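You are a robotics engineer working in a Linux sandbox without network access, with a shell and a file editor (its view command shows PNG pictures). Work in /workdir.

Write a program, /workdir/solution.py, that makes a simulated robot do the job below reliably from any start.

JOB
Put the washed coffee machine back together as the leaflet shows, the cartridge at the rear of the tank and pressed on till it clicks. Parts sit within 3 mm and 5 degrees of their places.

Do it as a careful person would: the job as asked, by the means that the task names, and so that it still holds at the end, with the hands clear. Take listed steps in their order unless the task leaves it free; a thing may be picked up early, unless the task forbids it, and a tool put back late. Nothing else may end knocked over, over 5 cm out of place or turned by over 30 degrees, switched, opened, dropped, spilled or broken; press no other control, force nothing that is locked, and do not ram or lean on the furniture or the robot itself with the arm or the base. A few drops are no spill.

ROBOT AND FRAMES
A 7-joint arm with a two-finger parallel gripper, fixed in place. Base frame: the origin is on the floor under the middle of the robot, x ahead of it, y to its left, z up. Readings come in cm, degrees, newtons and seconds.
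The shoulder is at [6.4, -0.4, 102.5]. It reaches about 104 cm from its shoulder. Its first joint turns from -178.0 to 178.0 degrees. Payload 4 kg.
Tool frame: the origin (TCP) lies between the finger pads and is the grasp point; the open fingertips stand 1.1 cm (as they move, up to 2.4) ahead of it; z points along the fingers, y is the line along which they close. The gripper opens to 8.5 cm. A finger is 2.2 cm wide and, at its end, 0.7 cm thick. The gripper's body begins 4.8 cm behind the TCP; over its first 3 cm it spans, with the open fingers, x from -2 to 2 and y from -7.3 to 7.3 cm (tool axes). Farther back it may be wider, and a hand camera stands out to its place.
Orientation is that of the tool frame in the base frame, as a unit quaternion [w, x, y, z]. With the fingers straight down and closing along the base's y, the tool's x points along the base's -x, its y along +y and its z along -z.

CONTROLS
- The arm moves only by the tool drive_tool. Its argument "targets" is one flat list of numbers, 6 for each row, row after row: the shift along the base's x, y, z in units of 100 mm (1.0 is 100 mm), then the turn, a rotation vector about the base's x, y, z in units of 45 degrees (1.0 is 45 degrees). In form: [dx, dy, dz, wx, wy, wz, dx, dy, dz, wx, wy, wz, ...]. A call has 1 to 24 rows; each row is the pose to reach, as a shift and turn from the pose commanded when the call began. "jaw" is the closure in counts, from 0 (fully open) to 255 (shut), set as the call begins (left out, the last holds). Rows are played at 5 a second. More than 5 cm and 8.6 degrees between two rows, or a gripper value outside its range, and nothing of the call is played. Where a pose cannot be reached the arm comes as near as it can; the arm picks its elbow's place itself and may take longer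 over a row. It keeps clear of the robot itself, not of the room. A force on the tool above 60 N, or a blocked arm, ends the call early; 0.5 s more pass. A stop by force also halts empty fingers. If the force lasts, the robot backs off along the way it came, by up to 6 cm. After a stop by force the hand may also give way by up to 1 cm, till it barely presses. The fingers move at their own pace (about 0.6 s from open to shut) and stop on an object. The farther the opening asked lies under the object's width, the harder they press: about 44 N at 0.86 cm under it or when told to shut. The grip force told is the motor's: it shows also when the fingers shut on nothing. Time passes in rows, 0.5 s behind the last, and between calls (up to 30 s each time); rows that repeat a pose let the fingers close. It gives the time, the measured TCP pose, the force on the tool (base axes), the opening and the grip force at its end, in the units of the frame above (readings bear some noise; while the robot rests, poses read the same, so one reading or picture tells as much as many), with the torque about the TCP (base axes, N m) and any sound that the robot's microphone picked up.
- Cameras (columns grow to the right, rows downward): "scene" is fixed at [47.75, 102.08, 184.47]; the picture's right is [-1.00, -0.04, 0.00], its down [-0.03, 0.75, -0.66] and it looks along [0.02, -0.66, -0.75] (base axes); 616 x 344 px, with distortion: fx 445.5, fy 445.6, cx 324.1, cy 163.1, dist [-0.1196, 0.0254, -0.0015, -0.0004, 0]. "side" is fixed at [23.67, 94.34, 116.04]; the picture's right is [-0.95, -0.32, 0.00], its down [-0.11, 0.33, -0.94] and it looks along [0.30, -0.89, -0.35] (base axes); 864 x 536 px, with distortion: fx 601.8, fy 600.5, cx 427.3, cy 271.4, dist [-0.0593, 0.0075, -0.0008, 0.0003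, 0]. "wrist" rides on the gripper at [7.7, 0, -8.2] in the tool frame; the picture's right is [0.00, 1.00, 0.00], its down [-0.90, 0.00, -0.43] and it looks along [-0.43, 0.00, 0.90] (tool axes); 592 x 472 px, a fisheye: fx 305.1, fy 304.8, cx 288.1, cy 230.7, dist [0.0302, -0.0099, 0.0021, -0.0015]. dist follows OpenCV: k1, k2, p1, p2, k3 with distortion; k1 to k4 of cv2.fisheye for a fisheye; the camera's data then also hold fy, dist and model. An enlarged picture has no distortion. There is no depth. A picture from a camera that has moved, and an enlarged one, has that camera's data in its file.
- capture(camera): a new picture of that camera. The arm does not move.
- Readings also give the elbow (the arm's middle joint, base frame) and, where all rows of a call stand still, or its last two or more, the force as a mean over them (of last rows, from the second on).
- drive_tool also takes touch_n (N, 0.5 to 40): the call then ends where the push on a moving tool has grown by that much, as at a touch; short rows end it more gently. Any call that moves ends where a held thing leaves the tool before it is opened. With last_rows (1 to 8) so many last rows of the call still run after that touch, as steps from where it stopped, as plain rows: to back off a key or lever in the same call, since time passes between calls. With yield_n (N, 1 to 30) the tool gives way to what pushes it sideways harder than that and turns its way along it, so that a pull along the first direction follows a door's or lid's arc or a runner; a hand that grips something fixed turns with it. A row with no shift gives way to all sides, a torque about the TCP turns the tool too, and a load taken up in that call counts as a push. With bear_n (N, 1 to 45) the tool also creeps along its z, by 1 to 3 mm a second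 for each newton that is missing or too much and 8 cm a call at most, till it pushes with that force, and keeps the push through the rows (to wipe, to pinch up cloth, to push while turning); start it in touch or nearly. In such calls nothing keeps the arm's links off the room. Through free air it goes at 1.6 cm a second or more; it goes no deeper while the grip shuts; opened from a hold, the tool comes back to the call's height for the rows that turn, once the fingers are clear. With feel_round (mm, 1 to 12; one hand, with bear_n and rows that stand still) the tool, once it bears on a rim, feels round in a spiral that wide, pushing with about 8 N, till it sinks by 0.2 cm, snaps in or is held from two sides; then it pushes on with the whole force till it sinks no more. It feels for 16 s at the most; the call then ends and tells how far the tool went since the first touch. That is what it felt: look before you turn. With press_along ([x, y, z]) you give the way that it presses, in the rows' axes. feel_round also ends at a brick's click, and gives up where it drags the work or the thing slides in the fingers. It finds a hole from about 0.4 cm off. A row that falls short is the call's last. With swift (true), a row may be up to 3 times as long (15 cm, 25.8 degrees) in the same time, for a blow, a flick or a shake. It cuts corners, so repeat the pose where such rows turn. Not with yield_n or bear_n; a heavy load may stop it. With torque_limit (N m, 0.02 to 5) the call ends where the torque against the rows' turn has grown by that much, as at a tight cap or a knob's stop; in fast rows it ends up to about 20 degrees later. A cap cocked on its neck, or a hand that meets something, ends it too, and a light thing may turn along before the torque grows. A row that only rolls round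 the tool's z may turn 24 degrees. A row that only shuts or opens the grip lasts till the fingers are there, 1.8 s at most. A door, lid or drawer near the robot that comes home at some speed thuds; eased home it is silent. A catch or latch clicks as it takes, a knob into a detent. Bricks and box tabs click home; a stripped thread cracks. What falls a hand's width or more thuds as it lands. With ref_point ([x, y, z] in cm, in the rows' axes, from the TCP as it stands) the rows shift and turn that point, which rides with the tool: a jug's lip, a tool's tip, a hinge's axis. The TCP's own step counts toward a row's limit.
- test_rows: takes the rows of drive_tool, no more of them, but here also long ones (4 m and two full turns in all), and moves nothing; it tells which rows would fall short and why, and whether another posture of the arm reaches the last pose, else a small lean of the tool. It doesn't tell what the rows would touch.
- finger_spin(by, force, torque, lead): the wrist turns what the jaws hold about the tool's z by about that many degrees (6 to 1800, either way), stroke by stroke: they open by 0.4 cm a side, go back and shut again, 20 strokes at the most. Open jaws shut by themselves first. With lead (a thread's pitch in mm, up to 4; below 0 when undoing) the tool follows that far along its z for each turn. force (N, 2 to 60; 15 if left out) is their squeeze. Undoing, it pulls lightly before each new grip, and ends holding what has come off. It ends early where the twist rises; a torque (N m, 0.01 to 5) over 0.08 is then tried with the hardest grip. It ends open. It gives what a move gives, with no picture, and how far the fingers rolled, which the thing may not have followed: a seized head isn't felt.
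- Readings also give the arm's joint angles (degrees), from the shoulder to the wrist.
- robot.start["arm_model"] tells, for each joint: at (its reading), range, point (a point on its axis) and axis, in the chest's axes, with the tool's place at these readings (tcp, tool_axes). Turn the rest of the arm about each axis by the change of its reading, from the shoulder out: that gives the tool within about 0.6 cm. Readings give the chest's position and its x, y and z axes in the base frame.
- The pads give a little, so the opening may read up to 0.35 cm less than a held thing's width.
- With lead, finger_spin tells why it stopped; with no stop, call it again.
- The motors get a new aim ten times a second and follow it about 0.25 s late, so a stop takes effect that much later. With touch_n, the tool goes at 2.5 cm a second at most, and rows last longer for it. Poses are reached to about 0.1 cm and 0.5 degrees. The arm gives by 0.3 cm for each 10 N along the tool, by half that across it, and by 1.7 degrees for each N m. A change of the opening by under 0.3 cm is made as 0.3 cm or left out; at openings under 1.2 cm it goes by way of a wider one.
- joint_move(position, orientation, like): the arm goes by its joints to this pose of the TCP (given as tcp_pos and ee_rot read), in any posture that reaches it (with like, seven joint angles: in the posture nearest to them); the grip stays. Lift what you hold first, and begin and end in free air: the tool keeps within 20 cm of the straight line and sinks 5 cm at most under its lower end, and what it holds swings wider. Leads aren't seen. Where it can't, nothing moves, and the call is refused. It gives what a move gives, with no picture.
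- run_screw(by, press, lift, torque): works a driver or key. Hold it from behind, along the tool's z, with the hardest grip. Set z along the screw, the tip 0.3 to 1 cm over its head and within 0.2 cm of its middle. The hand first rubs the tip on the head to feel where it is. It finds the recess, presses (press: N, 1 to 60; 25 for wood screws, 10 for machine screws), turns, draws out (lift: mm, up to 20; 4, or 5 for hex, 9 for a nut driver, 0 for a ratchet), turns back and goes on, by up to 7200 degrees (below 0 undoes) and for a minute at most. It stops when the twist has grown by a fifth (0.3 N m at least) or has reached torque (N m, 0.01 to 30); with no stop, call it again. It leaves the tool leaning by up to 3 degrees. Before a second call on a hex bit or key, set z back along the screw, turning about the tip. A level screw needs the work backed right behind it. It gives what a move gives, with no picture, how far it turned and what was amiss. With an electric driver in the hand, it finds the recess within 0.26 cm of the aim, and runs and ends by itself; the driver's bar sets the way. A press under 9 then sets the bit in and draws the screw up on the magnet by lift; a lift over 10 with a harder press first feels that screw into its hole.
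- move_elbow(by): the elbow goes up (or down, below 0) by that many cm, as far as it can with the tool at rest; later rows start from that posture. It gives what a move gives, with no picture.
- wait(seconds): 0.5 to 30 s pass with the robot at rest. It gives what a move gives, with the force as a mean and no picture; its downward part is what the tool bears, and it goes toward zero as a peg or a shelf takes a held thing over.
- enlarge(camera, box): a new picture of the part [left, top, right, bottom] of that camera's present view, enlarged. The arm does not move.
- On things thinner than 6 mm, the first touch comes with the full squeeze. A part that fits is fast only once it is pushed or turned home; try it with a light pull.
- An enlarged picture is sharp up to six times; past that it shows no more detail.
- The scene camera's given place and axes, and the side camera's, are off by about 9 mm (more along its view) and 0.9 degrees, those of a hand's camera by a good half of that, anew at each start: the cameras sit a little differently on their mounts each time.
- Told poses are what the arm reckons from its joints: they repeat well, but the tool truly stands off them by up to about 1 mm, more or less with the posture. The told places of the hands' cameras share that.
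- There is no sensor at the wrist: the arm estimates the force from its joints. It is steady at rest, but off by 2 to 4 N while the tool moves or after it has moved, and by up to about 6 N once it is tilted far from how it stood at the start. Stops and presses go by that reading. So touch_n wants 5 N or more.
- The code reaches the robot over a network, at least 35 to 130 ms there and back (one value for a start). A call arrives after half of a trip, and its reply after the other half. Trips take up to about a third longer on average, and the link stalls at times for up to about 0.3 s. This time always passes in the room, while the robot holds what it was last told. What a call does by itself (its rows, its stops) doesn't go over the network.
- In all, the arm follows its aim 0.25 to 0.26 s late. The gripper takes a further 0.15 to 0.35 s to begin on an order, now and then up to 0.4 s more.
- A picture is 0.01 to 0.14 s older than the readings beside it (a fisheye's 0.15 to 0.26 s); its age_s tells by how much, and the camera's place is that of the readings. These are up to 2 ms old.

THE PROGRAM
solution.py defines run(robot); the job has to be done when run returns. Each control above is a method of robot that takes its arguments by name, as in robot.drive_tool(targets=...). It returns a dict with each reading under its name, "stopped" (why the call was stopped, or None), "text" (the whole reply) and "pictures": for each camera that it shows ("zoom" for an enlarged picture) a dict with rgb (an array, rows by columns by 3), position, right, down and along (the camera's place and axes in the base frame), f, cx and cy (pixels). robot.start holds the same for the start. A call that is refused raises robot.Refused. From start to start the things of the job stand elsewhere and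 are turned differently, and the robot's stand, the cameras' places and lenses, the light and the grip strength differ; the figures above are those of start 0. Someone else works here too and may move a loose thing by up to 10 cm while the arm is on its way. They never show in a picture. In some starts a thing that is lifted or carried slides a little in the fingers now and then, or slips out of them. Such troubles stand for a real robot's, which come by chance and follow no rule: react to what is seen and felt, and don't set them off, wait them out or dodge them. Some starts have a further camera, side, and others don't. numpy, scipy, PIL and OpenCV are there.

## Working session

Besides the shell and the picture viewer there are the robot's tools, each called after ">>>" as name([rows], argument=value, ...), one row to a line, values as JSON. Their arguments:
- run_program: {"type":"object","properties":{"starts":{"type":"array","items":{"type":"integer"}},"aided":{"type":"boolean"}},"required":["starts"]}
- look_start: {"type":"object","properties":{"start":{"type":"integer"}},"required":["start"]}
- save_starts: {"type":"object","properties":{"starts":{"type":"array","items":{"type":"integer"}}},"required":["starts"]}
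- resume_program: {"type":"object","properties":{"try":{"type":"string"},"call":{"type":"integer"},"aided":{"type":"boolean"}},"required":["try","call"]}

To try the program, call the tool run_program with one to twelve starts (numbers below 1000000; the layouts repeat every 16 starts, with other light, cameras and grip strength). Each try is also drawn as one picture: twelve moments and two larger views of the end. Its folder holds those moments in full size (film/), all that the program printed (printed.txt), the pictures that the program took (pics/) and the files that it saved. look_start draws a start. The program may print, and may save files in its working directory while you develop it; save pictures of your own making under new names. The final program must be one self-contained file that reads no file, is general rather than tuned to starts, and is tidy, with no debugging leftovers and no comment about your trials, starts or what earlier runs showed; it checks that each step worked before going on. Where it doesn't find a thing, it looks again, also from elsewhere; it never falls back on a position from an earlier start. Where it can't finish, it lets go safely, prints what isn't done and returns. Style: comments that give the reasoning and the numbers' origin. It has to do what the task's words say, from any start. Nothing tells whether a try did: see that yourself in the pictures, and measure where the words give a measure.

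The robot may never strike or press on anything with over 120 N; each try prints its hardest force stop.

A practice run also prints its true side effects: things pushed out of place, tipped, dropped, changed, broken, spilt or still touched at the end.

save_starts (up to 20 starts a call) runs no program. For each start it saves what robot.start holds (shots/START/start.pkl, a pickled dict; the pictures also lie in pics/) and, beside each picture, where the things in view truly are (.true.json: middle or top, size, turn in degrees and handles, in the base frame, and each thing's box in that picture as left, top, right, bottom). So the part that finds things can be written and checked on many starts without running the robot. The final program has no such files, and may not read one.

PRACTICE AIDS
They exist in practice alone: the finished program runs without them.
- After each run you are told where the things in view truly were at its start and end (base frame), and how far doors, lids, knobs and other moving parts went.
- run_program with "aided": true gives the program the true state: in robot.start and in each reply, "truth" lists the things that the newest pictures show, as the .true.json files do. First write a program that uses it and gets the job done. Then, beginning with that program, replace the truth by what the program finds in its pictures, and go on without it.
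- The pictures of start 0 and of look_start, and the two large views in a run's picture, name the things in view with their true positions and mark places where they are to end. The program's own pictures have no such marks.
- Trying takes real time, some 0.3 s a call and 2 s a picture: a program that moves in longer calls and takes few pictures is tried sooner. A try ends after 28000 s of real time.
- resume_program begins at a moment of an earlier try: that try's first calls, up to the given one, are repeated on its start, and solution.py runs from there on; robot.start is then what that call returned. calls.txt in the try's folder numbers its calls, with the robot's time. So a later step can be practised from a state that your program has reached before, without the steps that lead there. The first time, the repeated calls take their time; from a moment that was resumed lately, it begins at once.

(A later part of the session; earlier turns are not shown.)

```bash
cd /workdir && cat src/d_arm.py && cat src/e_scene.py
```

```text
from c_vision import *


# ----------------------------------------------------------------------------------------
# The arm.
# ----------------------------------------------------------------------------------------
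class Trouble(Exception):
    """A step didn't go as it should; the message says what was seen or felt."""


class Missing(Trouble):
    """A thing can't be found, so that trying again is of no use."""


class NoGrip(Trouble):
    """The hand can't get at a part as it lies, or can't bring it where it is to go."""


# Shoulder to elbow, elbow to wrist and wrist to TCP, from the robot's arm model.
UPPER_ARM, FOREARM, HAND = 42.08, 31.43, 30.95
# The wrist is kept 0.9 cm short of the stretched arm and 2 cm short of the folded one.
FARTHEST, NEAREST = 72.6, 26.5
# A row may take 5 cm and 8.6 degrees; a call 24 rows.
ROW_CM, ROW_DEGREES, ROWS = 4.0, 7.0, 24
FINGERS_DOWN = turn(X, 180)


def line(a, b, count=20):
    """Poses along the straight way from a to b."""
    spin = rotvec(b @ inv(a))
    return np.array([shift(a[:3, 3] + u * (b - a)[:3, 3]) @ twist(np.r_[0, 0, 0, u * spin]) @ shift(-a[:3, 3]) @ a
                     for u in np.linspace(0, 1, count)])


def paced(way, pace=ROW_CM):
    """Rows along a way of closely spaced poses. It starts and ends with a half step, so that
    corners aren't cut and a held part isn't jerked."""
    turns = Rotation.from_matrix(way[:, :3, :3])
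    lengths = np.maximum(np.linalg.norm(np.diff(way[:, :3, 3], axis=0), axis=1) / pace,
                         np.degrees((turns[1:] * turns[:-1].inv()).magnitude()) / ROW_DEGREES) + 1e-6
    gone = np.r_[0, np.cumsum(lengths)]
    count = int(np.ceil(gone[-1]))
    marks = np.r_[(np.arange(count) + 0.5) / count, 1] * gone[-1]
    rows = np.tile(np.eye(4), (len(marks), 1, 1))
    rows[:, :3, :3] = Slerp(gone, turns)(marks).as_matrix()
    rows[:, :3, 3] = np.column_stack([np.interp(marks, gone, way[:, k, 3]) for k in range(3)])
    return rows


def elbow_up(wrist):
    """For wrist points, from the shoulder: the elbow, the forearm's direction and the elbow's axis."""
    span = np.linalg.norm(wrist, axis=-1, keepdims=True)
    out = wrist / span
    side = unit(np.cross(Z, out))
    ahead = (UPPER_ARM ** 2 - FOREARM ** 2 + span ** 2) / (2 * span)
    elbow = ahead * out + np.sqrt(np.maximum(UPPER_ARM ** 2 - ahead ** 2, 0)) * np.cross(out, side)
    return elbow, unit(wrist - elbow), side


class Arm:
    """Moves the robot and keeps its latest readings."""

    def __init__(self, robot):
        self.robot = robot
        model, self.chest = robot.start['arm_model'], np.array(robot.start['chest position'])
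        self.joints = list(zip(self.chest + model['point'], unit(model['axis']), model['at']))
        self.first_pose = frame(self.chest + model['tcp'], *model['tool_axes'])
        self.shoulder = self.chest + [*model['point'][0][:2], model['point'][1][2]]
        self.clicks = 0
        self.note(robot.start)

    def note(self, reply):
        w, x, y, z = reply['ee_rot']
        self.pose = frame(reply['tcp_pos'], *Rotation.from_quat([x, y, z, w]).as_matrix().T)
        self.opening = float(np.clip(reply['gripper_width'], 0, FULL_OPENING))
        self.force = np.array(reply.get('mean force', reply['contact_force']), float)
        self.angles, self.stopped = np.array(reply['joint angles']), reply['stopped']
        self.clicks += any(word in str(reply.get('heard')) for word in ('snap', 'click'))

    # ------------------------------------------------------------------ reach
    def wrist(self, poses):
        return poses[..., :3, 3] - HAND * poses[..., :3, 2] - self.shoulder

    def posture(self, poses, like=0.0):
        """Tool poses as the arm has them with its elbow up: the wrist's bearing, radius and height
        from the shoulder, and its roll, bend and spin (the last three joints). The arm's limits
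        are plain bounds on these, so it can follow any straight line between two postures. Of
        the wrist's two ways to bend, it is the one whose roll is nearer to `like`."""
        x, z, wrist = poses[..., :3, 0], poses[..., :3, 2], self.wrist(poses)
        _, fore, side = elbow_up(wrist)
        hinge = unit(np.cross(fore, z))
        usual = side * np.cos(np.radians(like)) + np.cross(side, fore) * np.sin(np.radians(like))
        hinge = hinge * np.where(np.sum(hinge * usual, -1, keepdims=True) < 0, -1, 1)

        def angle(a, b, c):
            return np.degrees(np.arctan2(np.sum(a * b, -1), np.sum(a * c, -1)))

        return np.stack([angle(wrist, Y, X), np.linalg.norm(wrist[..., :2], axis=-1), wrist[..., 2],
                         angle(hinge, np.cross(side, fore), side), angle(z, np.cross(hinge, fore), fore),
                         angle(x, hinge, np.cross(z, hinge))], -1)

    def pose_of(self, posture):
        bearing, radius, height, roll, bend, spin = posture
        wrist = radius * radial(bearing) + height * Z
        _, fore, side = elbow_up(wrist)
        hinge = apply(turn(fore, -roll), side)
        z = apply(turn(hinge, bend), fore)
        x = apply(turn(z, -spin), np.cross(z, hinge))
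        return frame(self.shoulder + wrist + HAND * z, x, np.cross(z, x), z)

    def angles_for(self, pose, like=0.0):
        """The joint angles of a pose's posture."""
        bearing, _, _, roll, bend, spin = self.posture(pose, like)
        elbow, fore, _ = elbow_up(self.wrist(pose))
        return np.array([bearing, heading((elbow[2], elbow @ radial(bearing))), 0, angle_between(elbow, fore), roll, bend, spin])

    def forward(self, angles):
        """The tool's poses for rows of joint angles."""
        poses = np.eye(4)
        for (point, axis, at), column in zip(self.joints, angles.T):
            poses = poses @ shift(point) @ np.array([turn(axis, angle - at) for angle in column]) @ shift(-point)
        return poses @ self.first_pose

    def strain(self, poses):
        """What each tool pose costs the arm: 0 if it is easy, infinite if it is out of reach. The
        limits leave room, as the arm moves its elbow and that changes the wrist's angles."""
        _, radius, height, roll, bend, spin = np.moveaxis(self.posture(poses), -1, 0)
        span = np.hypot(radius, height)
        out = np.linalg.norm(poses[..., :2, 3] - self.shoulder[:2], axis=-1)
        cost = 0
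        for value, easy, limit in ((span, 67, FARTHEST), (span, 34, NEAREST), (bend, 100, 114), (bend, -25, -90),
                                   (np.abs(bend), 28, 14), (np.abs(roll), 50, 115), (np.abs(spin), 100, 155),
                                   (out, 28, 20), (radius, 28, 20)):
            share = np.maximum((value - easy) / (limit - easy), 0)
            cost = cost + np.where(share > 1, np.inf, 1.5 * share ** 2)
        return cost

    def rise(self, pose, by):
        """A way up from a pose. It draws in as far as the wrist needs to reach, and leans out where
        the wrist would bend too far. Where it would come straight, at which the arm swings its
        elbow round, the wrist is kept as it is; the hand then swings up by half as much again."""
        if by <= 0:
            return pose[None]
        first = self.posture(pose)
        for stiff in (False, True):
            way = []
            for height in np.linspace(0, by / 1.5 if stiff else by, 8)[1:]:
                up = shift(0, 0, height) @ pose
                _, radius, level = self.posture(up)[:3]
                limits = np.sqrt(np.maximum(np.array([NEAREST + 1, FARTHEST - 0.2]) ** 2 - level ** 2, 20 ** 2))
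                inward = self.wrist(up) * [1, 1, 0] * (np.clip(radius, *limits) / radius - 1)
                way.append(np.minimum(self.posture(shift(inward) @ up, first[3]), [999, 999, 999, 999, 114, 999]))
            way = np.array(way)
            if stiff:
                way[:, 3:] = first[3:]
            if (np.min(way[:, 4] * np.sign(first[4])) > min(abs(first[4]), 24) - 1
                    and np.abs(way[:, 3] - first[3]).max() < 45 and np.abs(way[:, 5]).max() < 160):
                break
        return np.array([pose] + [self.pose_of(posture) for posture in way])

    # ------------------------------------------------------------------ moves
    def drive(self, **arguments):
        try:
            self.note(self.robot.drive_tool(**arguments))
        except self.robot.Refused as refusal:
            raise Trouble(f'a move was refused: {refusal}')

    def play(self, poses, **options):
        """Drives through the poses; tells whether it got to the last. Each call's rows count from
        the measured pose, which takes out what the arm sags under a load."""
        poses = list(poses)
        while poses:
            rows = np.array([np.r_[pose[:3, 3] - self.pose[:3, 3], rotvec(pose @ inv(self.pose))]
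                             for pose in poses[:ROWS]])
            # Far round, rotation vectors lie farther apart than the turns they stand for.
            too_far = np.linalg.norm(np.diff(rows[:, 3:], axis=0), axis=1) > 8.3
            count = 1 + np.argmax(too_far) if too_far.any() else len(rows)
            targets = (rows[:count] / np.repeat([10, 45], 3)).ravel().tolist()
            self.drive(targets=targets, **options)
            miss = inv(poses[count - 1]) @ self.pose
            if self.stopped or np.linalg.norm(miss[:3, 3]) > 0.8 or np.linalg.norm(rotvec(miss)) > 1.3:
                return False
            poses = poses[count:]
        return True

    def glide(self, pose, pace=2.0, **options):
        """Goes straight to a pose nearby and comes to rest there."""
        return self.play([*paced(line(self.pose, pose, 2), pace), pose], **options)

    def open_to(self, opening):
        """Sets the fingers and stands still till they are there (1.4 s, with their delay)."""
        jaw = int(round(255 * np.clip(1 - opening / FULL_OPENING, 0, 1)))
        self.drive(targets=[0.0] * 6 * 5, jaw=jaw)

    def bear(self, force, **options):
        """Presses straight down with that force for 1.6 s."""
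        self.drive(targets=[0.0] * 6 * 8, bear_n=force, press_along=[0, 0, -1], **options)

    def swing(self, angles, pose):
        """Goes by the joints, through rows of angles, to the pose that they end at. This is what
        keeps the elbow up. It is split up till joints that turn evenly keep within about a
        centimetre of that way, and so near each chord that the robot needs no detour."""
        way = self.forward(angles)
        ends = way[[0, -1], :3, 3]
        aside = np.linalg.norm(way[:, :3, 3] - np.linspace(*ends, len(way)), axis=1).max()
        even = self.forward(np.linspace(*angles[[0, -1]], len(way)))
        bent = np.linalg.norm((even - way)[:, :3] * [8, 8, 8, 1], axis=(1, 2)).max() > 1.2
        if len(way) > 4 and (bent or aside > 14 or way[:, 2, 3].min() < ends[:, 2].min() - 3):
            half = len(way) // 2
            return self.swing(angles[:half + 1], way[half]) and self.swing(angles[half:], pose)
        try:
            self.note(self.robot.joint_move(position=pose[:3, 3].tolist(), like=angles[-1].tolist(),
                                            orientation=np.roll(Rotation.from_matrix(pose[:3, :3]).as_quat(), 1).tolist()))
        except self.robot.Refused:
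            return self.play(paced(np.array([self.pose, *way[1:-1], pose])))
        return not self.stopped
from d_arm import *


# ----------------------------------------------------------------------------------------
# Where things are, and ways between them.
# ----------------------------------------------------------------------------------------
def placed(poses, balls):
    """Balls given in a frame, for each of that frame's poses."""
    centres = balls[..., :3] @ np.swapaxes(poses[..., :3, :3], -1, -2) + poses[..., None, :3, 3]
    return np.concatenate([centres, np.broadcast_to(balls[..., 3:], (*centres.shape[:-1], 1))], -1)


def gaps_to(model, pose, balls, most):
    """How far each ball is from a thing; no more is told than `most`."""
    gaps = np.full(balls.shape[:-1], float(most))
    local = apply(inv(pose), balls[..., :3])
    outside = np.abs(local - model.middle) - model.half
    near = np.maximum(np.maximum(outside[..., 0], outside[..., 1]), outside[..., 2]) - balls[..., 3] < most
    gaps[near] = np.minimum(model.distance(local[near]) - balls[..., 3][near], most)
    return gaps


class Scene:
    """The table and the poses of the things on it. A part in the hand is not among them.
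    `bases` tells for parts in the machine or the block which of the two they are in.
    `perched` names parts that lie anyhow on other things, and `failed` holds tool poses at which
    something went wrong."""

    def __init__(self, table):
        self.table, self.poses, self.bases, self.perched, self.failed = table, {}, {}, set(), []

    @property
    def height(self):
        return self.table[2, 3]

    def group(self, name):
        """A thing and the parts that are in it."""
        return [name] + [part for part, base in self.bases.items() if base == name]

    def bodies(self, names=None, without=()):
        return [(PARTS[name].model, self.poses[name]) for name in (self.poses if names is None else names)
                if name not in without]

    def move(self, name, motion):
        for part in self.group(name):
            self.poses[part] = motion @ self.poses[part]

    def remove(self, name):
        self.bases.pop(name, None)
        self.perched.discard(name)
        return self.poses.pop(name, None)

    def too_low(self, balls, least):
        """How much each set of balls lacks to be over the height `least`, and over all things within
        10 cm: so far each may have been moved since it was seen. The leaflet stands out of the way."""
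        safe = np.full(balls.shape[:-1], least)
        for model, pose in self.bodies(without=['leaflet']):
            top = apply(pose, model.points)[:, 2].max() + 1
            if top > least:
                level = balls[..., :3] * [1, 1, 0] + apply(pose, model.middle) * Z
                outside = np.maximum(np.abs(apply(inv(pose), level) - model.middle) - model.half, 0)
                safe = np.where(np.linalg.norm(outside, axis=-1) < 10 + balls[..., 3], np.maximum(safe, top), safe)
        return np.max(safe - balls @ [0, 0, 1, -1], -1, initial=0)

    def clearance(self, balls, without=(), most=3.0, table_spare=0.0):
        """The least gap of each set of balls to the table, the room and the things. Walls and a
        counter stand just past the table's ends and back."""
        if not balls.size:
            return np.zeros(balls.shape[:-2])
        x, y, z = np.moveaxis(apply(inv(self.table), balls[..., :3]), -1, 0)
        room = np.minimum(TABLE_HALF[0] - np.abs(x), TABLE_HALF[1] - y) - balls[..., 3]
        gaps = np.minimum(room, (z - balls[..., 3]) * (1 + table_spare))
        flat = balls.reshape(-1, 4)
        low, high = (flat[:, :3] - flat[:, 3:]).min(0), (flat[:, :3] + flat[:, 3:]).max(0)
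        for model, pose in self.bodies(without=without):
            middle = apply(pose, model.middle)
            if np.linalg.norm(middle - np.clip(middle, low, high)) < model.reach + most:
                gaps = np.minimum(gaps, gaps_to(model, pose, balls, most))
        return np.minimum(gaps.min(-1), most)


def shunning(poses, failed):
    """An added cost for tool poses within 2 cm and 15 degrees of ones that led to trouble."""
    return sum(2.0 * ((np.linalg.norm(poses[:, :3, 3] - pose[:3, 3], axis=1) < 2)
                      & (np.sum(poses[:, :3, :3] * pose[:3, :3], (1, 2)) > 1 + 2 * np.cos(np.radians(15))))
               for pose in failed)


def arm_balls(arm, poses, balls):
    """The hand's balls at each pose, and the forearm's, which may pass low over the machine."""
    wrist = arm.wrist(poses)[..., None, :]
    forearm = arm.shoulder + wrist + np.array([[0.2], [0.4], [0.6]]) * (elbow_up(wrist)[0] - wrist)
    forearm = np.concatenate([forearm, np.full((*forearm.shape[:-1], 1), 5.0)], -1)
    return np.concatenate([placed(poses, balls), forearm], -2)


def swing_angles(arm, scene, first, last, kind):
    """Rows of joint angles from first to last, or None if the arm can't go that way. Joints that
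    turn evenly take the hand round an 'arc'. 'straight' keeps the TCP on the chord of that;
    'round' is for a hand that swings out too far near an end of the table, and does it over the middle."""
    between = (first + last) / 2
    if kind == 'round':
        between[0] = heading(scene.table[:3, 3] - arm.shoulder)
    angles = np.concatenate([np.linspace(first, between, 21), np.linspace(between, last, 21)[1:]])
    if kind == 'straight':
        poses = arm.forward(angles)
        poses[:, :3, 3] = np.linspace(*poses[[0, -1], :3, 3], len(poses))
        for row in range(1, len(poses) - 1):
            angles[row] = arm.angles_for(poses[row], angles[row - 1, 4])
        span = np.linalg.norm(arm.wrist(poses), axis=1)
        if (np.abs(np.diff(angles, axis=0)).max() > 15 or np.any(np.abs(angles[:, 4:]) > (130, 116, 170))
                or span.max() > FARTHEST + 0.4 or span.min() < NEAREST):
            return None
    return angles


def route(arm, scene, goal, hands, least, may_rise=True, carrying=False, in_stages=False):
    """A way up, joint angles that swing over, and a way down to a pose. `hands` are the hand's
    balls as its fingers move, which they do before it goes down. It is the lowest route that keeps
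    2.5 cm from everything, or as near to that as its ends allow, and that over a distance is
    nowhere too low. `in_stages` it may be only the first stretch of a lower route, with no way
    down. None if no route is free."""
    ends, held = np.array([arm.pose, goal]), [hands[0], hands[0], np.concatenate(hands), hands[-1]]
    lowest = [np.min(placed(pose, balls) @ [0, 0, 1, -1]) for pose, balls in zip(ends, held[1:])]
    lowest[0] = lowest[0] if may_rise else np.inf
    near = np.linalg.norm((goal - arm.pose)[:2, 3]) < 6 and np.linalg.norm(rotvec(goal @ inv(arm.pose))) < 30
    heights = [0] * bool(near) + list(np.arange(least + 1.5, scene.height + 52, 3))
    kinds = {'straight': 0, 'arc': 0.2, 'round': 0.7} if carrying else {'arc': 0, 'round': 0.5}
    best, stage = (-np.inf, None, 0), None
    for (kind, worse), height in itertools.product(kinds.items(), heights):
        if best[0] > -0.15 - worse:
            break
        up, down = (arm.rise(pose, height - low if height - low > 0.7 else 0) for pose, low in zip(ends, lowest))
        angles = swing_angles(arm, scene, arm.angles if len(up) == 1 else arm.angles_for(up[-1], arm.angles[4]),
                              arm.angles_for(down[-1], arm.posture(goal)[3]), kind)
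        if angles is None:
            continue
        over = arm.forward(angles)
        legs = [np.concatenate([leg[:1], paced(leg, 2.0)]) if len(leg) > 1 else leg for leg in (up, over, down[-1:], down[::-1])]
        around = [arm_balls(arm, leg, balls) for leg, balls in zip(legs, held)]
        gaps = np.concatenate([scene.clearance(leg) for leg in around])
        gone = np.linalg.norm(np.concatenate(legs)[:, None, :3, 3] - ends[:, :3, 3], axis=-1)
        spare = gaps - np.minimum(2.5, np.min(gaps[[0, -1]] + 0.1 * gone, 1))
        if not near:
            spare[len(legs[0]):-len(legs[3])] -= 0.1 * np.concatenate([scene.too_low(leg, least) for leg in around[1:3]])
        if gaps.min() > min(0.3, gaps[0], gaps[-1]) - 0.1 and spare.min() - worse > best[0] + 0.02:
            best = (spare.min() - worse, (up, angles, down[::-1]), height)
        last_free = np.argmax(spare < -0.1) - 1 - len(legs[0])
        if in_stages and kind == 'straight' and not stage and 0 < last_free < len(legs[1]):
            end = legs[1][last_free]
            if np.linalg.norm((end - up[-1])[:2, 3]) > 6 and np.isfinite(arm.strain(end)):
                stage = ((up, angles[:1 + np.linalg.norm(over - end, axis=(1, 2)).argmin()], None), height)
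    return stage[0] if stage and stage[1] < best[2] - 4 else best[1]


@functools.lru_cache(maxsize=None)
def sight_frames():
    """Frames whose z looks down at the origin, up to 50 degrees off the vertical, rolled all round."""
    return np.array([turn(radial(side), slant) @ turn(Z, roll) @ FINGERS_DOWN
                     for slant in range(0, 51, 10) for side in range(0, 360 if slant else 1, 30)
                     for roll in range(0, 360, 20)])


def viewpoints(arm, scene, camera, target, distance, balls):
    """Tool poses that put the target 14 degrees above the middle of the wrist picture, clear of
    the fingers, with their costs and their lines of sight."""
    sights = sight_frames()
    poses = shift(target) @ sights @ shift(0, 0, -distance) @ turn(X, -14) @ inv(camera.on_tool)
    cost = arm.strain(poses) + np.abs(arm.posture(poses)[:, 5]) / 200 + shunning(poses, scene.failed)
    fit_for_it = np.isfinite(cost)
    poses, cost, sights = poses[fit_for_it], cost[fit_for_it], sights[fit_for_it]
    clear = scene.clearance(arm_balls(arm, poses, balls), most=4) >= 4
    return poses[clear], cost[clear], sights[clear, :3, 2]
```

```bash
cd /workdir && W=230 ./lg 022_start1018 395 450 'xxxx' | cut -c1-230
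```

```text
[ 395 736.3] . drive 4 [ 53.28 -43.62 78.7 ] F [ 1.2 -0.4 -0.9] w 2.28 q [-42 59 1 58 0 63 -92] 
[ 396 736.3] view 396
[ 396 736.3] > refit_held
[ 396 736.3] fit basket lid sup 0.85 n 418 moved [-0. -0.01 0.01] [ 0.12 -0.04 0.01]
[ 396 736.3] fit basket lid sup 0.86 n 415 moved [-0. -0.01 0.01] [0.23 0.03 0.04]
[ 396 736.3] < refit_held 0.8519596383204745 basket lid: d[ 0.01 -0. -0.02] yaw 0.0 tilt 0.1/0 (0.1s)
[ 396 736.3] < take basket lid: d[ 0.01 -0. -0.02] yaw 0.0 tilt 0.1/0; machine: d[ 0.08 0.11 -0.04] yaw -0.0 tilt 0.0/0 (0.7s)
[ 396 736.3] > put basket lid
[ 396 736.3] > next_step
[ 396 736.3] < next_step machine[1 c0.0] grips [-0.05 0. 1.15]a90w2.3/c0.0 (0.1s)
[ 396 736.3] > travel
[ 397 737.8] . drive 2 [ 53.26 -43.6 82.09] F [-0.1 -0.7 -1.2] w 2.28 q [-42 57 1 56 0 67 -92] 
[ 398 741.4] . joint 0 [ 55.13 -33.68 86.84] F [ 0.3 -1.6 -1. ] w 2.28 q [-34 47 1 67 -1 65 -42] 
[ 399 742.8] . drive 3 [ 55.21 -33.77 91.27] F [-0.5 -0.3 -0.7] w 2.28 q [-34 45 1 64 -1 71 -42] 
[ 400 746.7] . joint 0 [ 57.22 -22.83 94.47] F [ 2.2 -0.3 -1. ] w 2.28 q [-25 38 -1 70 0 71 11] 
[ 401 748.1] . drive 3 [ 57.21 -22.83 100.28] F [-0.5 1.1 -1. ] w 2.28 q [-25 36 -1 63 0 80 11] 
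[ 402 752.1] . joint 0 [ 59.31 -11.16 100.1 ] F [ 0. 1. -1.] w 2.28 q [-13 34 0 67 0 78 70] 
[ 403 752.1] view 403
[ 403 752.1] > refit machine
[ 403 752.1] fit machine sup 0.77 n 942 moved [-0.04 -0.01 -0. ] [-0. -0. -0.2]
[ 403 752.1] fit machine sup 0.77 n 942 moved [-0.04 -0.01 -0. ] [-0. -0. -0.18]
[ 403 752.1] < refit 0.09512465688053898 machine: d[ 0.05 0.1 -0.04] yaw -0.2 tilt 0.0/0 (0.4s)
[ 404 754.0] . drive 3 {'touch_n': 12.0} [ 59.34 -11.18 98.1 ] F [ 0.2 -0.6 -0.4] w 2.28 q [-13 35 -1 70 0 75 70] 
[ 404 754.0] > line_up basket lid
[ 405 754.0] view 405
[ 405 754.0] > refit_held
[ 405 754.0] fit basket lid sup 0.83 n 394 moved [ 0.05 -0. -0. ] [ 0.1 -0.08 -0. ]
[ 405 754.0] fit basket lid sup 0.84 n 395 moved [0.05 0. 0. ] [ 0.15 -0.09 -0.08]
[ 405 754.0] < refit_held 0.8309305992070092 basket lid: d[ 0.07 -0. -0.02] yaw 0.0 tilt 0.3/0 (0.1s)
[ 405 754.0] > refit machine
[ 405 754.0] fit machine sup 0.77 n 487 moved [ 0.05 -0.07 -0. ] [ 0. -0. -0.05]
[ 405 754.0] fit machine sup 0.76 n 488 moved [ 0.05 -0.06 -0. ] [ 0. -0. -0.06]
[ 405 754.0] < refit 0.09623380321469933 machine: d[ 0.09 0.04 -0.04] yaw -0.3 tilt 0.0/0 (0.3s)
[ 405 754.0] < line_up None basket lid: d[ 0.07 -0. -0.02] yaw 0.0 tilt 0.3/0; machine: d[ 0.09 0.04 -0.04] yaw -0.3 tilt 0.0/0 (0.3s)
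[ 406 755.6] . drive 3 [ 59.26 -11.13 98.11] F [ 0.1 -0.6 -0.3] w 2.28 q [-12 35 0 70 0 75 70] 
[ 406 755.6] > lower basket lid
[ 407 757.7] . drive 8 {'touch_n': 7.0} [ 59.28 -11.35 96.49] F [ 2.5 -1.9 0.5] w 2.28 q [-13 36 -1 71 0 73 70] 
[ 408 760.1] . drive 9 {'touch_n': 7.0} [ 59.26 -11.15 96.24] F [-0.4 -2.2 4.8] w 2.28 q [-13 35 -1 72 0 72 70] 
[ 408 760.1] < lower 0 (0.0s)
[ 408 760.1] > let_go
[ 409 762.0] . drive 5 {'jaw': 165} [ 59.26 -11.2 96.06] F [-0.01 -1.27 1.37] w 3.0 q [-13 36 -1 73 0 72 70] 
[ 410 763.8] . drive 6 [ 59.3 -11.25 99.07] F [ 0.6 -1.6 -0.5] w 3.0 q [-13 34 -1 69 0 76 70] 
[ 410 763.8] < put basket lid: d[-0.01 -0.06 -1.91] yaw 0.0 tilt 0.0/0; machine: d[ 0.09 0.04 -0.04] yaw -0.3 tilt 0.0/0 (2.5s)
[ 410 763.8] > sits basket lid
[ 411 763.8] view 411
[ 411 763.8] > measure basket lid
[ 411 763.8] > settle basket lid
[ 411 763.8] fit basket lid sup 0.81 n 419 moved [0.05 0.07 0. ] [ 1.68 -0.22 0. ]
[ 411 763.8] fit basket lid sup 0.81 n 420 moved [ 0.05 0.07 -0. ] [ 1.67 -0.25 0. ]
[ 411 763.8] < settle 0.8111636019794836 basket lid: d[ 0.04 0.01 -0.01] yaw 0.0 tilt 1.7/1 (0.1s)
[ 411 763.8] fit basket lid sup 0.83 n 417 moved [-0.01 -0.02 -0.07] [-0.03 0.05 0. ]
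[ 411 763.8] fit basket lid sup 0.83 n 418 moved [-0.01 -0.02 -0.06] [-0. 0.06 -0. ]
[ 411 763.8] < measure (np.float64(0.8111636019794836), np.True_) basket lid: d[ 0.04 0.01 -0.01] yaw 0.0 tilt 1.7/1 (0.1s)
[ 411 763.8] < sits True basket lid: d[ 0.04 0.01 -0.01] yaw 0.0 tilt 1.7/1 (0.2s)
[ 411 763.8] > take scoop
[ 411 763.8] > next_step
[ 411 763.8] < next_step t[20 c1.4] block[70f2.0 c7.0] block[0 c0.0] machine[0f2.0 c2.6] grips [ 0. -0.22 3.88]a0w0.8/c1.8 [0. 0. 8.25]a-90w1.8/c0.7 (3.5s)
[ 411 763.8] > travel
[ 412 769.5] . drive 2 [ 59.29 -11.21 102.87] F [ 1. -0.7 -0.2] w 3.0 q [-13 33 -1 64 0 83 70] 
[ 413 771.6] . joint 0 [ 49.74 11.2 103.12] F [ 1.6 -1.9 -1.4] w 3.0 q [ 1 19 0 90 -21 71 93] 
[ 414 773.4] . drive 5 {'jaw': 201} [ 49.73 11.18 103.13] F [ 1.36 -1.72 -1.39] w 1.8 q [ 1 19 0 90 -21 71 93] 
[ 415 773.4] view 415
[ 415 773.4] > refit scoop
[ 415 773.4] fit scoop sup 0.73 n 236 moved [ 0.03 -0.05 0. ] [-0. 0. -0.49]
[ 415 773.4] fit scoop sup 0.73 n 236 moved [ 0.03 -0.05 0. ] [-0. 0. -0.49]
[ 415 773.4] < refit 0.10125355179559514 scoop: d[ 0.08 0.03 -0.04] yaw -0.0 tilt 90.0/90 (0.0s)
[ 416 773.4] view 416
[ 416 773.4] > refit machine
[ 416 773.4] fit machine sup 0.73 n 247 moved [ 0.07 -0.1 -0. ] [ 0. -0. 0.86]
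[ 416 773.4] fit machine sup 0.73 n 249 moved [ 0.07 -0.1 -0. ] [ 0. -0. 0.85]
[ 416 773.4] < refit 0.363140274475466 machine: d[ 0.16 -0.06 -0.04] yaw 0.6 tilt 0.0/0 (0.2s)
[ 417 782.8] . drive 8 {'touch_n': 12.0} [49.76 11.16 82.53] F [1.8 1. 0.2] w 1.8 q [ -2 36 -4 107 -29 39 110] 
[ 418 782.8] view 418
[ 418 782.8] > refit scoop
[ 418 782.8] fit scoop sup 0.73 n 238 moved [-0.02 0.04 0. ] [-0. -0. -0.]
[ 418 782.8] fit scoop sup 0.73 n 238 moved [-0.02 0.04 0. ] [-0. -0. -0.02]
[ 418 782.8] < refit 0.040959018280651696 scoop: d[ 0.06 0.07 -0.04] yaw -0.0 tilt 90.0/90 (0.0s)
[ 419 785.8] . drive 12 {'touch_n': 7.0} [49.82 12.34 79.29] F [-0.3 -0.6 0.4] w 1.8 q [ -2 40 -6 109 -30 34 110] 
[ 420 785.8] view 420
[ 420 785.8] > refit scoop
[ 420 785.8] fit scoop sup 0.79 n 206 moved [-0.02 0.01 0. ] [-0. 0. 0.08]
[ 420 785.8] fit scoop sup 0.79 n 207 moved [-0.02 0.01 0. ] [-0. 0. 0.1]
[ 420 785.8] < refit 0.027530987342181252 scoop: d[ 0.04 0.08 -0.04] yaw 0.0 tilt 90.0/90 (0.0s)
[ 421 788.4] . drive 10 {'touch_n': 7.0} [49.77 13.22 77.01] F [ 2.1 -0.6 -0.3] w 1.8 q [ -1 43 -7 109 -31 30 110] 
[ 422 790.6] . drive 5 {'jaw': 255} [49.88 13.15 77. ] F [ 1.67 -0.35 -0.12] w 0.8 q [ -1 43 -7 109 -31 30 110] 
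[ 423 791.9] . drive 4 [49.88 13.25 78.24] F [ 1.2 0.1 -1.5] w 0.8 q [ -1 41 -6 108 -30 32 109] 
[ 424 791.9] view 424
[ 424 791.9] > refit_held
[ 424 791.9] fit scoop sup 0.61 n 131 moved [ 0.03 -0.02 0.01] [-0.1 -0.03 0.08]
[ 424 791.9] fit scoop sup 0.63 n 135 moved [ 0.04 -0.03 0.02] [-0.44 -0.2 0.23]
[ 424 791.9] fit scoop sup 0.60 n 138 moved [0.05 0.08 0.01] [ 0.6 -0.26 0.19]
[ 424 791.9] fit scoop sup 0.60 n 136 moved [ 0.05 -0.03 -0.13] [ 0.01 -0.3 0.33]
[ 424 791.9] fit scoop sup 0.60 n 134 moved [0.06 0.23 0.03] [ 2.54 -0.37 0.24]
[ 424 791.9] fit scoop sup 0.57 n 131 moved [ 0.05 0.06 -0.1 ] [-0.68 -0.19 0.22]
[ 424 791.9] fit scoop sup 0.60 n 136 moved [ 0.06 0.05 -0.03] [ 0.88 -0.69 0.47]
[ 424 791.9] fit scoop sup 0.60 n 138 moved [0.06 0.12 0.01] [ 0.29 -0.6 0.36]
[ 424 791.9] fit scoop sup 0.63 n 138 moved [ 0.06 -0.02 -0.02] [-0.4 -0.59 0.43]
[ 424 791.9] fit scoop sup 0.59 n 139 moved [0.07 0.23 0.11] [ 2.28 -0.72 0.46]
[ 424 791.9] fit scoop sup 0.60 n 129 moved [ 0.07 0.05 -0. ] [-1.26 -0.74 0.53]
[ 424 791.9] < refit_held 0.6098639869392691 scoop: d[0.01 0.06 0. ] yaw 0.3 tilt 89.9/90 (0.1s)
[ 424 791.9] < take scoop: d[0.01 0.06 0. ] yaw 0.3 tilt 89.9/90; machine: d[ 0.16 -0.06 -0.04] yaw 0.6 tilt 0.0/0 (5.3s)
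[ 424 791.9] > put scoop
[ 424 791.9] > next_step
[ 424 791.9] < next_step block[70f2.0 c7.1] block[0 c0.0] machine[0f2.0 c2.6] grips [-0.03 -0.17 3.94]a-0w0.8/c0.0 [0. 0. 8.25]a-90w1.8/c0.7 (1.9s)
[ 424 791.9] > travel
[ 425 795.5] . drive 4 [49.82 13.18 87.53] F [ 1.3 -0.6 -1.2] w 0.8 q [ 2 30 -2 105 -26 46 102] 
[ 426 797.1] . drive 4 [49.77 13.23 96.67] F [ 0.8 -0.3 -1.6] w 0.8 q [ 3 22 -1 97 -22 60 95] 
[ 427 798.9] . joint 0 [47.26 17.09 93.74] F [ 0.2 -0.9 -0.1] w 0.8 q [22 35 2 80 -2 79 77] 
[ 428 800.6] . joint 0 [44.77 20.81 90.72] F [ 0.5 -0.2 1.2] w 0.8 q [41 45 1 75 17 88 64] 
[ 429 802.4] . joint 0 [42.25 24.51 87.74] F [-0.9 -1.5 0.1] w 0.8 q [59 52 0 83 38 87 47] 
[ 430 804.5] . joint 0 [39.98 28.22 84.82] F [-2.3 -2.8 -0.3] w 0.8 q [ 76 58 0 100 61 80 20] 
[ 431 804.5] view 431
[ 431 804.5] > refit block
[ 431 804.5] fit block sup 0.68 n 272 moved [-0.19 0.22 -0. ] [-0. -0. 0.07]
[ 431 804.5] fit block sup 0.68 n 271 moved [-0.19 0.2 -0. ] [-0. -0. 0.09]
[ 431 804.5] fit block sup 0.68 n 273 moved [ 0.56 0.2 -0. ] [-0. -0. 0.1]
[ 431 804.5] fit block sup 0.48 n 266 moved [-0.89 -0.1 -0. ] [ 0. -0. 1.23]
[ 431 804.5] fit block sup 0.67 n 270 moved [-0.19 0.93 -0. ] [-0. -0. 0.12]
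[ 431 804.5] fit block sup 0.68 n 271 moved [-0.19 -0.5 -0. ] [-0. -0. 0.07]
[ 431 804.5] fit block sup 0.68 n 273 moved [-0.19 0.22 -0. ] [-0. -0. 3.77]
[ 431 804.5] fit block sup 0.68 n 269 moved [-0.19 0.22 -0. ] [-0. -0. -3.62]
[ 431 804.5] < refit 0.3039447045165499 (0.1s)
[ 432 806.1] . drive 3 {'touch_n': 12.0} [40.07 28.19 83.12] F [-1.4 -1.3 0.6] w 0.8 q [ 76 61 0 100 61 79 18] 
[ 432 806.1] > line_up scoop
[ 433 806.1] view 433
[ 433 806.1] > refit_held
[ 433 806.1] fit scoop sup 0.70 n 106 moved [-0.01 0.01 0.01] [-0.12 -0.05 0.01]
[ 433 806.1] fit scoop sup 0.71 n 103 moved [-0.02 0.03 0.01] [-0.39 -0.07 0.09]
[ 433 806.1] < refit_held 0.7013968741191141 scoop: d[ 0.07 0.02 -0.08] yaw 0.3 tilt 0.2/0 (0.0s)
[ 433 806.1] > refit block
[ 433 806.1] fit block sup 0.73 n 260 moved [ 0.09 -0.18 0. ] [-0. -0. 0.1]
[ 433 806.1] fit block sup 0.73 n 261 moved [ 0.1 -0.17 0. ] [-0. -0. 0.03]
[ 433 806.1] < refit 0.218820560011849 (0.0s)
[ 433 806.1] < line_up None scoop: d[ 0.07 0.02 -0.08] yaw 0.3 tilt 0.2/0; machine: d[ 0.16 -0.06 -0.04] yaw 0.6 tilt 0.0/0 (0.1s)
[ 434 807.4] . drive 3 [39.93 28.26 83.13] F [-1.5 -1.1 0.9] w 0.8 q [ 76 60 0 100 61 79 18] 
[ 434 807.4] > lower scoop
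[ 435 809.5] . drive 8 {'touch_n': 7.0} [39.9 28.19 81.64] F [-2. -2.5 0.3] w 0.8 q [ 77 62 0 100 62 78 17] 
[ 436 811.9] . drive 9 {'touch_n': 7.0} [39.9 28.19 81.11] F [-1.6 -1. 0.6] w 0.8 q [76 63 0 99 61 78 17] 
[ 436 811.9] < lower 0 (0.0s)
[ 436 811.9] > let_go
[ 437 813.8] . drive 5 {'jaw': 198} [39.89 28.19 81.1 ] F [-1.69 -1.06 0.41] w 1.96 q [76 63 0 99 61 78 17] 
[ 438 816.1] . drive 9 [35.53 31.65 83.17] F [-1.1 -1.5 0.4] w 1.96 q [81 62 -3 94 56 84 20] 
[ 439 816.1] view 439
[ 439 816.1] > refit scoop
[ 439 816.1] fit scoop sup 0.52 n 189 moved [-0.31 0.32 -0.02] [-4.01 -3.96 11.62]
[ 439 816.1] fit scoop sup 0.53 n 187 moved [-0.35 0.35 -0.03] [-4.62 -4.73 12.02]
[ 439 816.1] fit scoop sup 0.55 n 186 moved [-0.16 0.43 -0.02] [-3.6 -3.73 12.82]
[ 439 816.1] fit scoop sup 0.52 n 191 moved [-0.44 0.2 -0.03] [-3.67 -4.2 12.14]
[ 439 816.1] fit scoop sup 0.51 n 185 moved [-0.15 0.5 -0.03] [-3.88 -3.31 11.44]
[ 439 816.1] fit scoop sup 0.54 n 185 moved [-0.49 0.17 -0.03] [-3.91 -4.39 12.2 ]
[ 439 816.1] fit scoop sup 0.51 n 191 moved [-0.23 0.08 -0.01] [-2.12 -3.48 -9.39]
[ 439 816.1] fit scoop sup 0.50 n 173 moved [0.16 0.3 0.02] [-2.66 1.12 18.75]
[ 439 816.1] fit scoop sup 0.56 n 186 moved [-0.06 0.39 -0.02] [-6.67 -0.35 12.13]
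[ 439 816.1] fit scoop sup 0.47 n 177 moved [-0.1 -0.01 0.01] [ -1.98 -0.71 -13.06]
[ 439 816.1] fit scoop sup 0.46 n 178 moved [0.13 0.08 0. ] [-2.61 2.58 16.62]
[ 439 816.1] fit scoop sup 0.48 n 166 moved [-0.1 0.16 0. ] [-1.14 -1.97 -0.51]
[ 439 816.1] < refit 1.8185907124895477 scoop: d[ 2.54 -1.85 -2.83] yaw 12.8 tilt 8.7/30 (0.2s)
[ 439 816.1] < put scoop: d[ 2.54 -1.85 -2.83] yaw 12.8 tilt 8.7/30; machine: d[ 0.16 -0.06 -0.04] yaw 0.6 tilt 0.0/0 (2.7s)
[ 439 816.1] > take scoop
[ 439 816.1] > next_step
[ 439 816.1] < next_step block[9 c0.0] machine[0f2.0 c2.6] grips [0. 0. 8.25]a-90w1.8/c0.7 (0.2s)
[ 439 816.1] > travel
[ 440 817.9] . drive 4 [35.45 31.64 94.8 ] F [-2.4 -0.8 -1.9] w 1.96 q [80 48 -4 96 56 92 30] 
[ 441 820.9] . joint 0 [39.84 28.47 90.9 ] F [-1. 0.8 -1.4] w 1.96 q [ 45 26 -1 101 12 53 12] 
[ 442 822.9] . drive 5 {'jaw': 171} [39.84 28.48 90.9 ] F [-1.11 0.68 -1.12] w 2.76 q [ 45 26 -1 101 12 53 12] [('heard', 'thud, thud')]
[ 442 822.9] PRINT HEARD 442 thud, thud None
[ 443 822.9] view 443
[ 443 822.9] > refit block
[ 443 822.9] fit block sup 0.68 n 347 moved [ 0.07 -0.05 -0. ] [-0. 0. -0.2]
[ 443 822.9] fit block sup 0.68 n 347 moved [ 0.07 -0.05 -0. ] [-0. 0. -0.2]
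[ 443 822.9] fit block sup 0.34 n 343 moved [0.18 0.04 0. ] [ 0. -0. 0.13]
[ 443 822.9] fit block sup 0.68 n 347 moved [-0.68 -0.05 -0. ] [-0. 0. -0.2]
[ 443 822.9] fit block sup 0.67 n 345 moved [ 0.07 0.7 -0. ] [-0. 0. -0.2]
[ 443 822.9] fit block sup 0.68 n 347 moved [ 0.07 -0.8 -0. ] [-0. 0. -0.2]
[ 443 822.9] fit block sup 0.68 n 347 moved [ 0.07 -0.05 -0. ] [-0. 0. 3.51]
[ 443 822.9] fit block sup 0.68 n 347 moved [ 0.07 -0.05 -0. ] [-0. 0. -3.91]
[ 443 822.9] < refit 0.1195454575296517 (0.2s)
[ 444 823.8] . drive 1 {'touch_n': 12.0} [39.75 28.47 90.8 ] F [ 0.2 -0.4 -1.9] w 2.76 q [ 45 26 -1 101 12 53 11] 
[ 445 823.8] view 445
[ 445 823.8] > refit scoop
[ 445 823.8] fit scoop sup 0.16 n 119 moved [ 0.06 -0.22 0. ] [ 0.49 0.04 14.18]
[ 445 823.8] fit scoop sup 0.14 n 119 moved [-0.19 -0.14 -0.01] [ 0.95 -1.9 7.33]
[ 445 823.8] fit scoop sup 0.18 n 89 moved [-0.05 -0.09 -0. ] [ 0.27 -0.44 7.88]
[ 445 823.8] fit scoop sup 0.22 n 121 moved [-0.16 -0.18 0.01] [ 1.09 0.51 17.92]
[ 445 823.8] fit scoop sup 0.20 n 118 moved [ 0.07 -0.06 0.01] [-0.88 1.99 16.58]
[ 445 823.8] fit scoop sup 0.17 n 93 moved [-0.14 -0.18 -0.01] [ 1.85 -2.26 1.9 ]
[ 445 823.8] fit scoop sup 0.21 n 113 moved [-0.09 -0.09 0. ] [ 1.22 -1.71 -1.68]
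[ 445 823.8] fit scoop sup 0.21 n 123 moved [0.11 0.14 0. ] [-3.92 -0.11 15.31]
[ 445 823.8] fit scoop sup 0.17 n 90 moved [-0.08 0.07 -0.02] [ 1.57 -2.07 -11.97]
[ 445 823.8] fit scoop sup 0.19 n 111 moved [ 0.04 -0.04 0.01] [ 0.89 1.78 -2.15]
[ 445 823.8] fit scoop sup 0.29 n 110 moved [ 0.04 -0.02 0. ] [ 0.99 -3.33 -24.13]
[ 445 823.8] fit scoop sup 0.14 n 123 moved [ 0.15 -0.02 -0. ] [-1.53 0.03 6.57]
[ 445 823.8] <! refit Trouble('the scoop is not where it was')
[ 445 823.8] <! take Trouble('the scoop is not where it was')
[ 445 823.8] PRINT Trying again: the scoop is not where it was.
[ 445 823.8] > travel
[ 446 826.0] . joint 0 [ 36.67 23.97 112.55] F [-0.1 0.2 -1.3] w 2.76 q [42 2 2 91 2 75 -9] 
[ 447 828.4] . drive 5 {'jaw': 0} [ 36.69 23.99 112.52] F [ 0.06 0.05 -1.57] w 8.52 q [42 2 2 91 2 75 -9] 
[ 448 829.1] . drive 1 {'touch_n': 12.0} [ 36.72 23.96 112.55] F [-0.1 0.3 -1. ] w 8.52 q [41 2 2 91 1 76 -9] 
[ 449 829.1] view 449
[ 449 829.1] > find_in_holder block
[ 449 829.1] < find_in_holder False (0.0s)
[ 449 829.1] > find block
[ 449 829.1] fit block sup 0.64 n 196 moved [-0.11 0.37 -0. ] [-0. -0. -0.13]
[ 449 829.1] fit block sup 0.64 n 196 moved [-0. 0. -0.] [-0. -0. -0.]
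[ 449 829.1] fit block sup 0.65 n 195 moved [-0.11 0.35 -0. ] [-0. -0. -0.12]
[ 449 829.1] fit block sup 0.65 n 195 moved [ 0. 0. -0.] [-0. -0. -0.]
[ 449 829.1] fit block sup 0.34 n 189 moved [-0.03 0.18 -0. ] [-0. -0. 0.2]
[ 449 829.1] fit block sup 0.36 n 188 moved [0.07 0.47 0. ] [-0. -0. 0.08]
[ 449 829.1] fit block sup 0.35 n 188 moved [-0.05 0.05 -0. ] [-0. -0. 0.14]
[ 449 829.1] fit block sup 0.35 n 188 moved [ 0.03 0.2 -0. ] [-0. -0. 0.06]
[ 449 829.1] fit block sup 0.20 n 195 moved [0.37 0.36 0. ] [-0. 0. -2.79]
[ 449 829.1] fit block sup 0.18 n 197 moved [ 0.34 -0.67 0. ] [ 0. 0. -1.7]
[ 449 829.1] fit block sup 0.46 n 198 moved [-1.71 0.5 -0. ] [-0. 0. 7.29]
[ 449 829.1] fit block sup 0.46 n 198 moved [-0.01 -0.02 -0. ] [-0. 0. 0.11]
[ 449 829.1] fit block sup 0.46 n 197 moved [-1.76 0.13 -0. ] [0. 0. 7.31]
[ 449 829.1] fit block sup 0.46 n 197 moved [-0. 0.02 -0. ] [0. 0. 0.11]
[ 449 829.1] < find True (0.3s)
[ 449 829.1] > travel
[ 450 830.9] . joint 0 [ 36.96 23.91 107.09] F [-0.9 -1.4 0.6] w 8.52 q [ 41 3 2 100 1 66 -9] 
```

```bash
cd /workdir && cat dev/show.py | head -60; cat dev/spy.py | head -120
```

```text
"""show.py RUN n1 n2 ... : views (by call number) with the scene as believed just after them"""
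from data import *
import argparse
ap=argparse.ArgumentParser(); ap.add_argument('run'); ap.add_argument('n',nargs='+'); ap.add_argument('-c',type=int,default=3); ap.add_argument('-s',type=int,default=500); ap.add_argument('-b',action='store_true'); ap.add_argument('-p',action='store_true')
def loadrun(run):
    run=glob.glob(f'/workdir/runs/{run}*')[0] if not os.path.isdir(f'/workdir/runs/{run}') else f'/workdir/runs/{run}'
    return pickle.load(open(run+'/shots.pkl','rb'))
def getview(d,n):
    i=[k for k,s in enumerate(d['shots']) if s['kind']=='view' and s['n']==n][0]; s=d['shots'][i]; nx=d['shots'][min(i+1,len(d['shots'])-1)]
    cam=Cam(); cam.table=nx['table']; cam.mount=nx['mount']
    return mkview(dict(s,rgb=cv2.imdecode(s['jpg'],1)),cam),s,nx
def bodies_of(st,tool):
    b=[(PARTS[k].model,p) for k,p in st['poses'].items()]
    if st['held']: b.append((PARTS[st['held']].model,tool@inv(st['grip'])))
    return b
if __name__=='__main__':
    a=ap.parse_args(); d=loadrun(a.run); ns=[]
    for x in a.n:
        if '-' in x: lo,hi=map(int,x.split('-')); ns+=[s['n'] for s in d['shots'] if s['kind']=='view' and lo<=s['n']<=hi]
        else: ns.append(int(x))
    ims=[]
    for n in ns:
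        v,s,nx=getview(d,n); st=s if a.b or nx['held']!=s['held'] else nx
        b=[x for x in bodies_of(st,v.tool) if v.nears(x)]
        im=draw(v,[] if a.p else b,size=a.s); cv2.putText(im,str(n),(5,20),0,.6,(255,255,0),2); ims.append(im)
    sheet(ims,min(a.c,len(ims)))
import pickle, time as _time, traceback
np.set_printoptions(suppress=True, precision=2, linewidth=200)
class Spy:
    def __init__(s, r):
        s.r = r; s.start = r.start; s.Refused = r.Refused; s.n = 0; s.t = r.start.get('time_s', 0)
        s.things = {t['name']: t for t in r.start.get('truth', []) or []}; s.fresh = set(); s.log = open('log.txt', 'w'); s.depth = 0
    def say(s, *a):
        _print(f'[{s.n:4d} {s.t:6.1f}]', ' ' * s.depth + ' '.join(str(x) for x in a), file=s.log, flush=True)
    def __getattr__(s, k):
        f = getattr(s.r, k)
        def g(**kw):
            try: rep = f(**kw)
            except Exception as e:
                s.n += 1; s.say('REFUSED', k, e); raise
            s.n += 1; s.t = rep.get('time_s', s.t)
            if rep.get('truth') and k in ('enlarge', 'capture'):
                s.fresh = {t['name'] for t in rep['truth']}
                for t in rep['truth']: s.things[t['name']] = t
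            if k not in ('enlarge', 'capture'):
                o = {a: b for a, b in kw.items() if a not in ('targets', 'position', 'orientation', 'like')}
                snd = [(a, b) for a, b in rep.items() if 'sound' in a or 'hear' in a]
                s.say('.', k[:5], len(kw.get('targets', [])) // 6, o or '', np.array(rep['tcp_pos']), 'F', np.array(rep.get('mean force', rep['contact_force'])), 'w', rep['gripper_width'],
                      'q', np.round(rep['joint angles']).astype(int), rep['stopped'] or '', snd or '')
                if rep.get('heard') and rep['heard'] != 'snap': print('HEARD', s.n, rep['heard'], JOB.held)
            return rep
        return g
SPY = None; JOB = None; SHOTS = []
def errors(names):
    out = []
    tp = truth_poses([t for n, t in SPY.things.items() if n in SPY.fresh])
    for n in names:
        pose = JOB.in_hand()[0][1] if n == JOB.held else JOB.scene.poses.get(n)
        if pose is None or n not in tp or n in ('leaflet', 'block'): continue
        m = PARTS[n].model; t = [t for t in SPY.things.values() if TRUTH_NAMES.get(t['name']) == n][0]
        d = apply(pose, m.middle + (n == 'machine') * np.array([0, 0.2, -0.125])) - t['centre']; k = PARTS[n].turns
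        yaw = (heading(pose[:3, 0]) - t['yaw'] + 180 / k) % (360 / k) - 180 / k if k else 0
        out.append(f"{n}: d{d} yaw {yaw:.1f} tilt {angle_between(pose[:3, 2], Z):.1f}/{t.get('tilt', 0)}")
    return '; '.join(out)
def state():
    return dict(poses={k: v.copy() for k, v in JOB.scene.poses.items()}, bases=dict(JOB.scene.bases), table=JOB.scene.table.copy(), mount=JOB.camera.mount.copy(), held=JOB.held, grip=JOB.grip,
                width=JOB.width, lost=dict(JOB.lost), n=SPY.n, t=SPY.t, tool=JOB.arm.pose, angles=JOB.arm.angles, opening=JOB.arm.opening,
                extra={k: copy.deepcopy(v) for k, v in vars(JOB).items() if k not in ('arm', 'scene', 'camera', 'held', 'grip', 'width', 'lost')}, things=dict(SPY.things), fresh=set(SPY.fresh))
def traced(cls, name, after=None, keep=False):
    f = getattr(cls, name)
    def g(self, *a, **kw):
        SPY.say('>', name, *[x for x in a if isinstance(x, str)]); SPY.depth += 1; t = _time.process_time()
        if keep: SHOTS.append(dict(kind='state', what=name, args=[x for x in a if isinstance(x, str)], **state()))
        try: r = f(self, *a, **kw)
        except Exception as e:
            SPY.depth -= 1; SPY.say('<!', name, repr(e)); raise
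        SPY.depth -= 1
        if after: SPY.say('<', name, after(self, r, *a), f'({_time.process_time() - t:.1f}s)')
        return r
    setattr(cls, name, g)
def describe(pl):
    out = []
    for st, g in pl.path:
        w = st.cost[:, g].argmin(); T = st.tool(w, g)
        out.append(f"{st.base or 't'}[{angle_between(T[:3,2],-Z):.0f}{'r%d'%st.ways[w][1] if st.ways[w][1] else ''}{'f%.1f'%st.ways[w][2] if st.ways[w][2] else ''} c{st.cost[w,g]:.1f}]")
    gs = [g for _, g in pl.path[::2]]
    return ' '.join(out) + ' grips ' + ' '.join(f'{apply(pl.grips[g],(0,0,fingertip(pl.widths[g])))}a{heading(pl.grips[g][:3,1]):.0f}w{pl.widths[g]:.1f}/c{pl.costs[g]:.1f}' for g in gs)
_fit = fit
def fit(views, guesses, others, *a, **kw):
    before = [g.pose.copy() for g in guesses]
    _fit(views, guesses, others, *a, **kw)
    names = {id(p.model): n for n, p in PARTS.items()}
    for g, b in zip(guesses, before):
        m = g.bodies[0][0]
        SPY.say('fit', names.get(id(m)), f'sup {g.support:.2f} n {g.count} moved', apply(g.pose, m.middle) - apply(b, m.middle), rotvec(g.pose @ inv(b)))
_view = Camera.view
def view(self, *a):
    v = _view(self, *a)
    if SHOTS and 'after' not in SHOTS[-1]: pass
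    SHOTS.append(dict(state(), kind='view', jpg=cv2.imencode('.png', v.rgb)[1], told=v.told, f=v.f, centre=v.centre))
    SPY.say('view', SPY.n); return v
Camera.view = view
_init = Job.__init__
def init(self, robot):
    global JOB
    JOB = self; _init(self, robot)
Job.__init__ = init
traced(Planner, 'next_step', lambda s, r, *a: describe(s))
traced(Job, 'survey', lambda s, r: 'mount ' + str(s.camera.mount[:3, 3]) + str(rotvec(s.camera.mount)) + f' h {s.scene.height:.2f} lost {list(s.lost)}')
for _n in ('take', 'put'): traced(Job, _n, lambda s, r, n, *a: errors([n, 'machine']), True)
for _n in ('refit', 'line_up', 'measure', 'sits', 'tell_ends', 'find', 'find_in_holder', 'settle'): traced(Job, _n, lambda s, r, n, *a: f'{r} ' + errors(dict.fromkeys([n, PARTS[n].carrier] if s.held == n else [n])))
traced(Job, 'refit_held', lambda s, r, *a: f'{r} ' + errors([s.held]))
for _n in ('lower', 'press'): traced(Job, _n, lambda s, r, *a: r)
for _n in ('travel', 'calibrate', 'let_go', 'review', 'straighten'): traced(Job, _n)
def verdict():
    """true end places against the seats (needs aided)"""
    if not SPY.things: return ''
    for cam in ('wrist', 'scene'): SPY.capture(camera=cam)
    T = {TRUTH_NAMES.get(k): t for k, t in SPY.things.items()}
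    m = T['machine']; M = shift(m['centre']) @ turn(Z, m['yaw']) @ shift(-PARTS['machine'].model.middle - [0, 0.2, -0.125]); out = []
    for n in ORDER:
        p = PARTS[n]; t = T.get(n)
        if t is None: out.append(n + ' ?'); continue
        d = apply(inv(M), t['centre']) - apply(p.seat, p.model.middle); k = p.turns
        yaw = (t['yaw'] - m['yaw'] + 180 / k) % (360 / k) - 180 / k if k else 0
        if np.linalg.norm(d) > 0.22 or abs(yaw) > 2.5 or t.get('tilt', 0) > 2: out.append(f"{n} {d} yaw {yaw:.0f} tilt {t.get('tilt')}")
    return 'OFF: ' + '; '.join(out)
_print = print
def print(*a):
    if SPY: SPY.say('PRINT', *a)
    _print(f'[{SPY.n}]' if SPY else '', *a)
_run = run
def run(robot):
    global SPY
    SPY = Spy(robot)
    try:
        if 'RESUME' in globals():
            first = pickle.loads(RESUME); SPY.start = first['start']; st = first['state']; SPY.n = st['n']; SPY.things = st['things']
            def survey(self):
                self.arm.note(SPY.drive_tool(targets=[0.0] * 6)); self.scene.poses, self.scene.bases = st['poses'], st['bases']; self.scene.table[:] = st['table']; self.camera.mount = st['mount']
                self.held, self.grip, self.width, self.lost = st['held'], st['grip'], st['width'], st['lost']; vars(self).update(st['extra'])
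            Job.survey = survey
        _run(SPY)
    except Exception:
        SPY.say(traceback.format_exc()); print(traceback.format_exc()[-400:])
    finally:
```

```bash
cd /workdir && python3 dev/show.py 022_start1018 431 433 439 443 && echo ok
```

```text
ok
```

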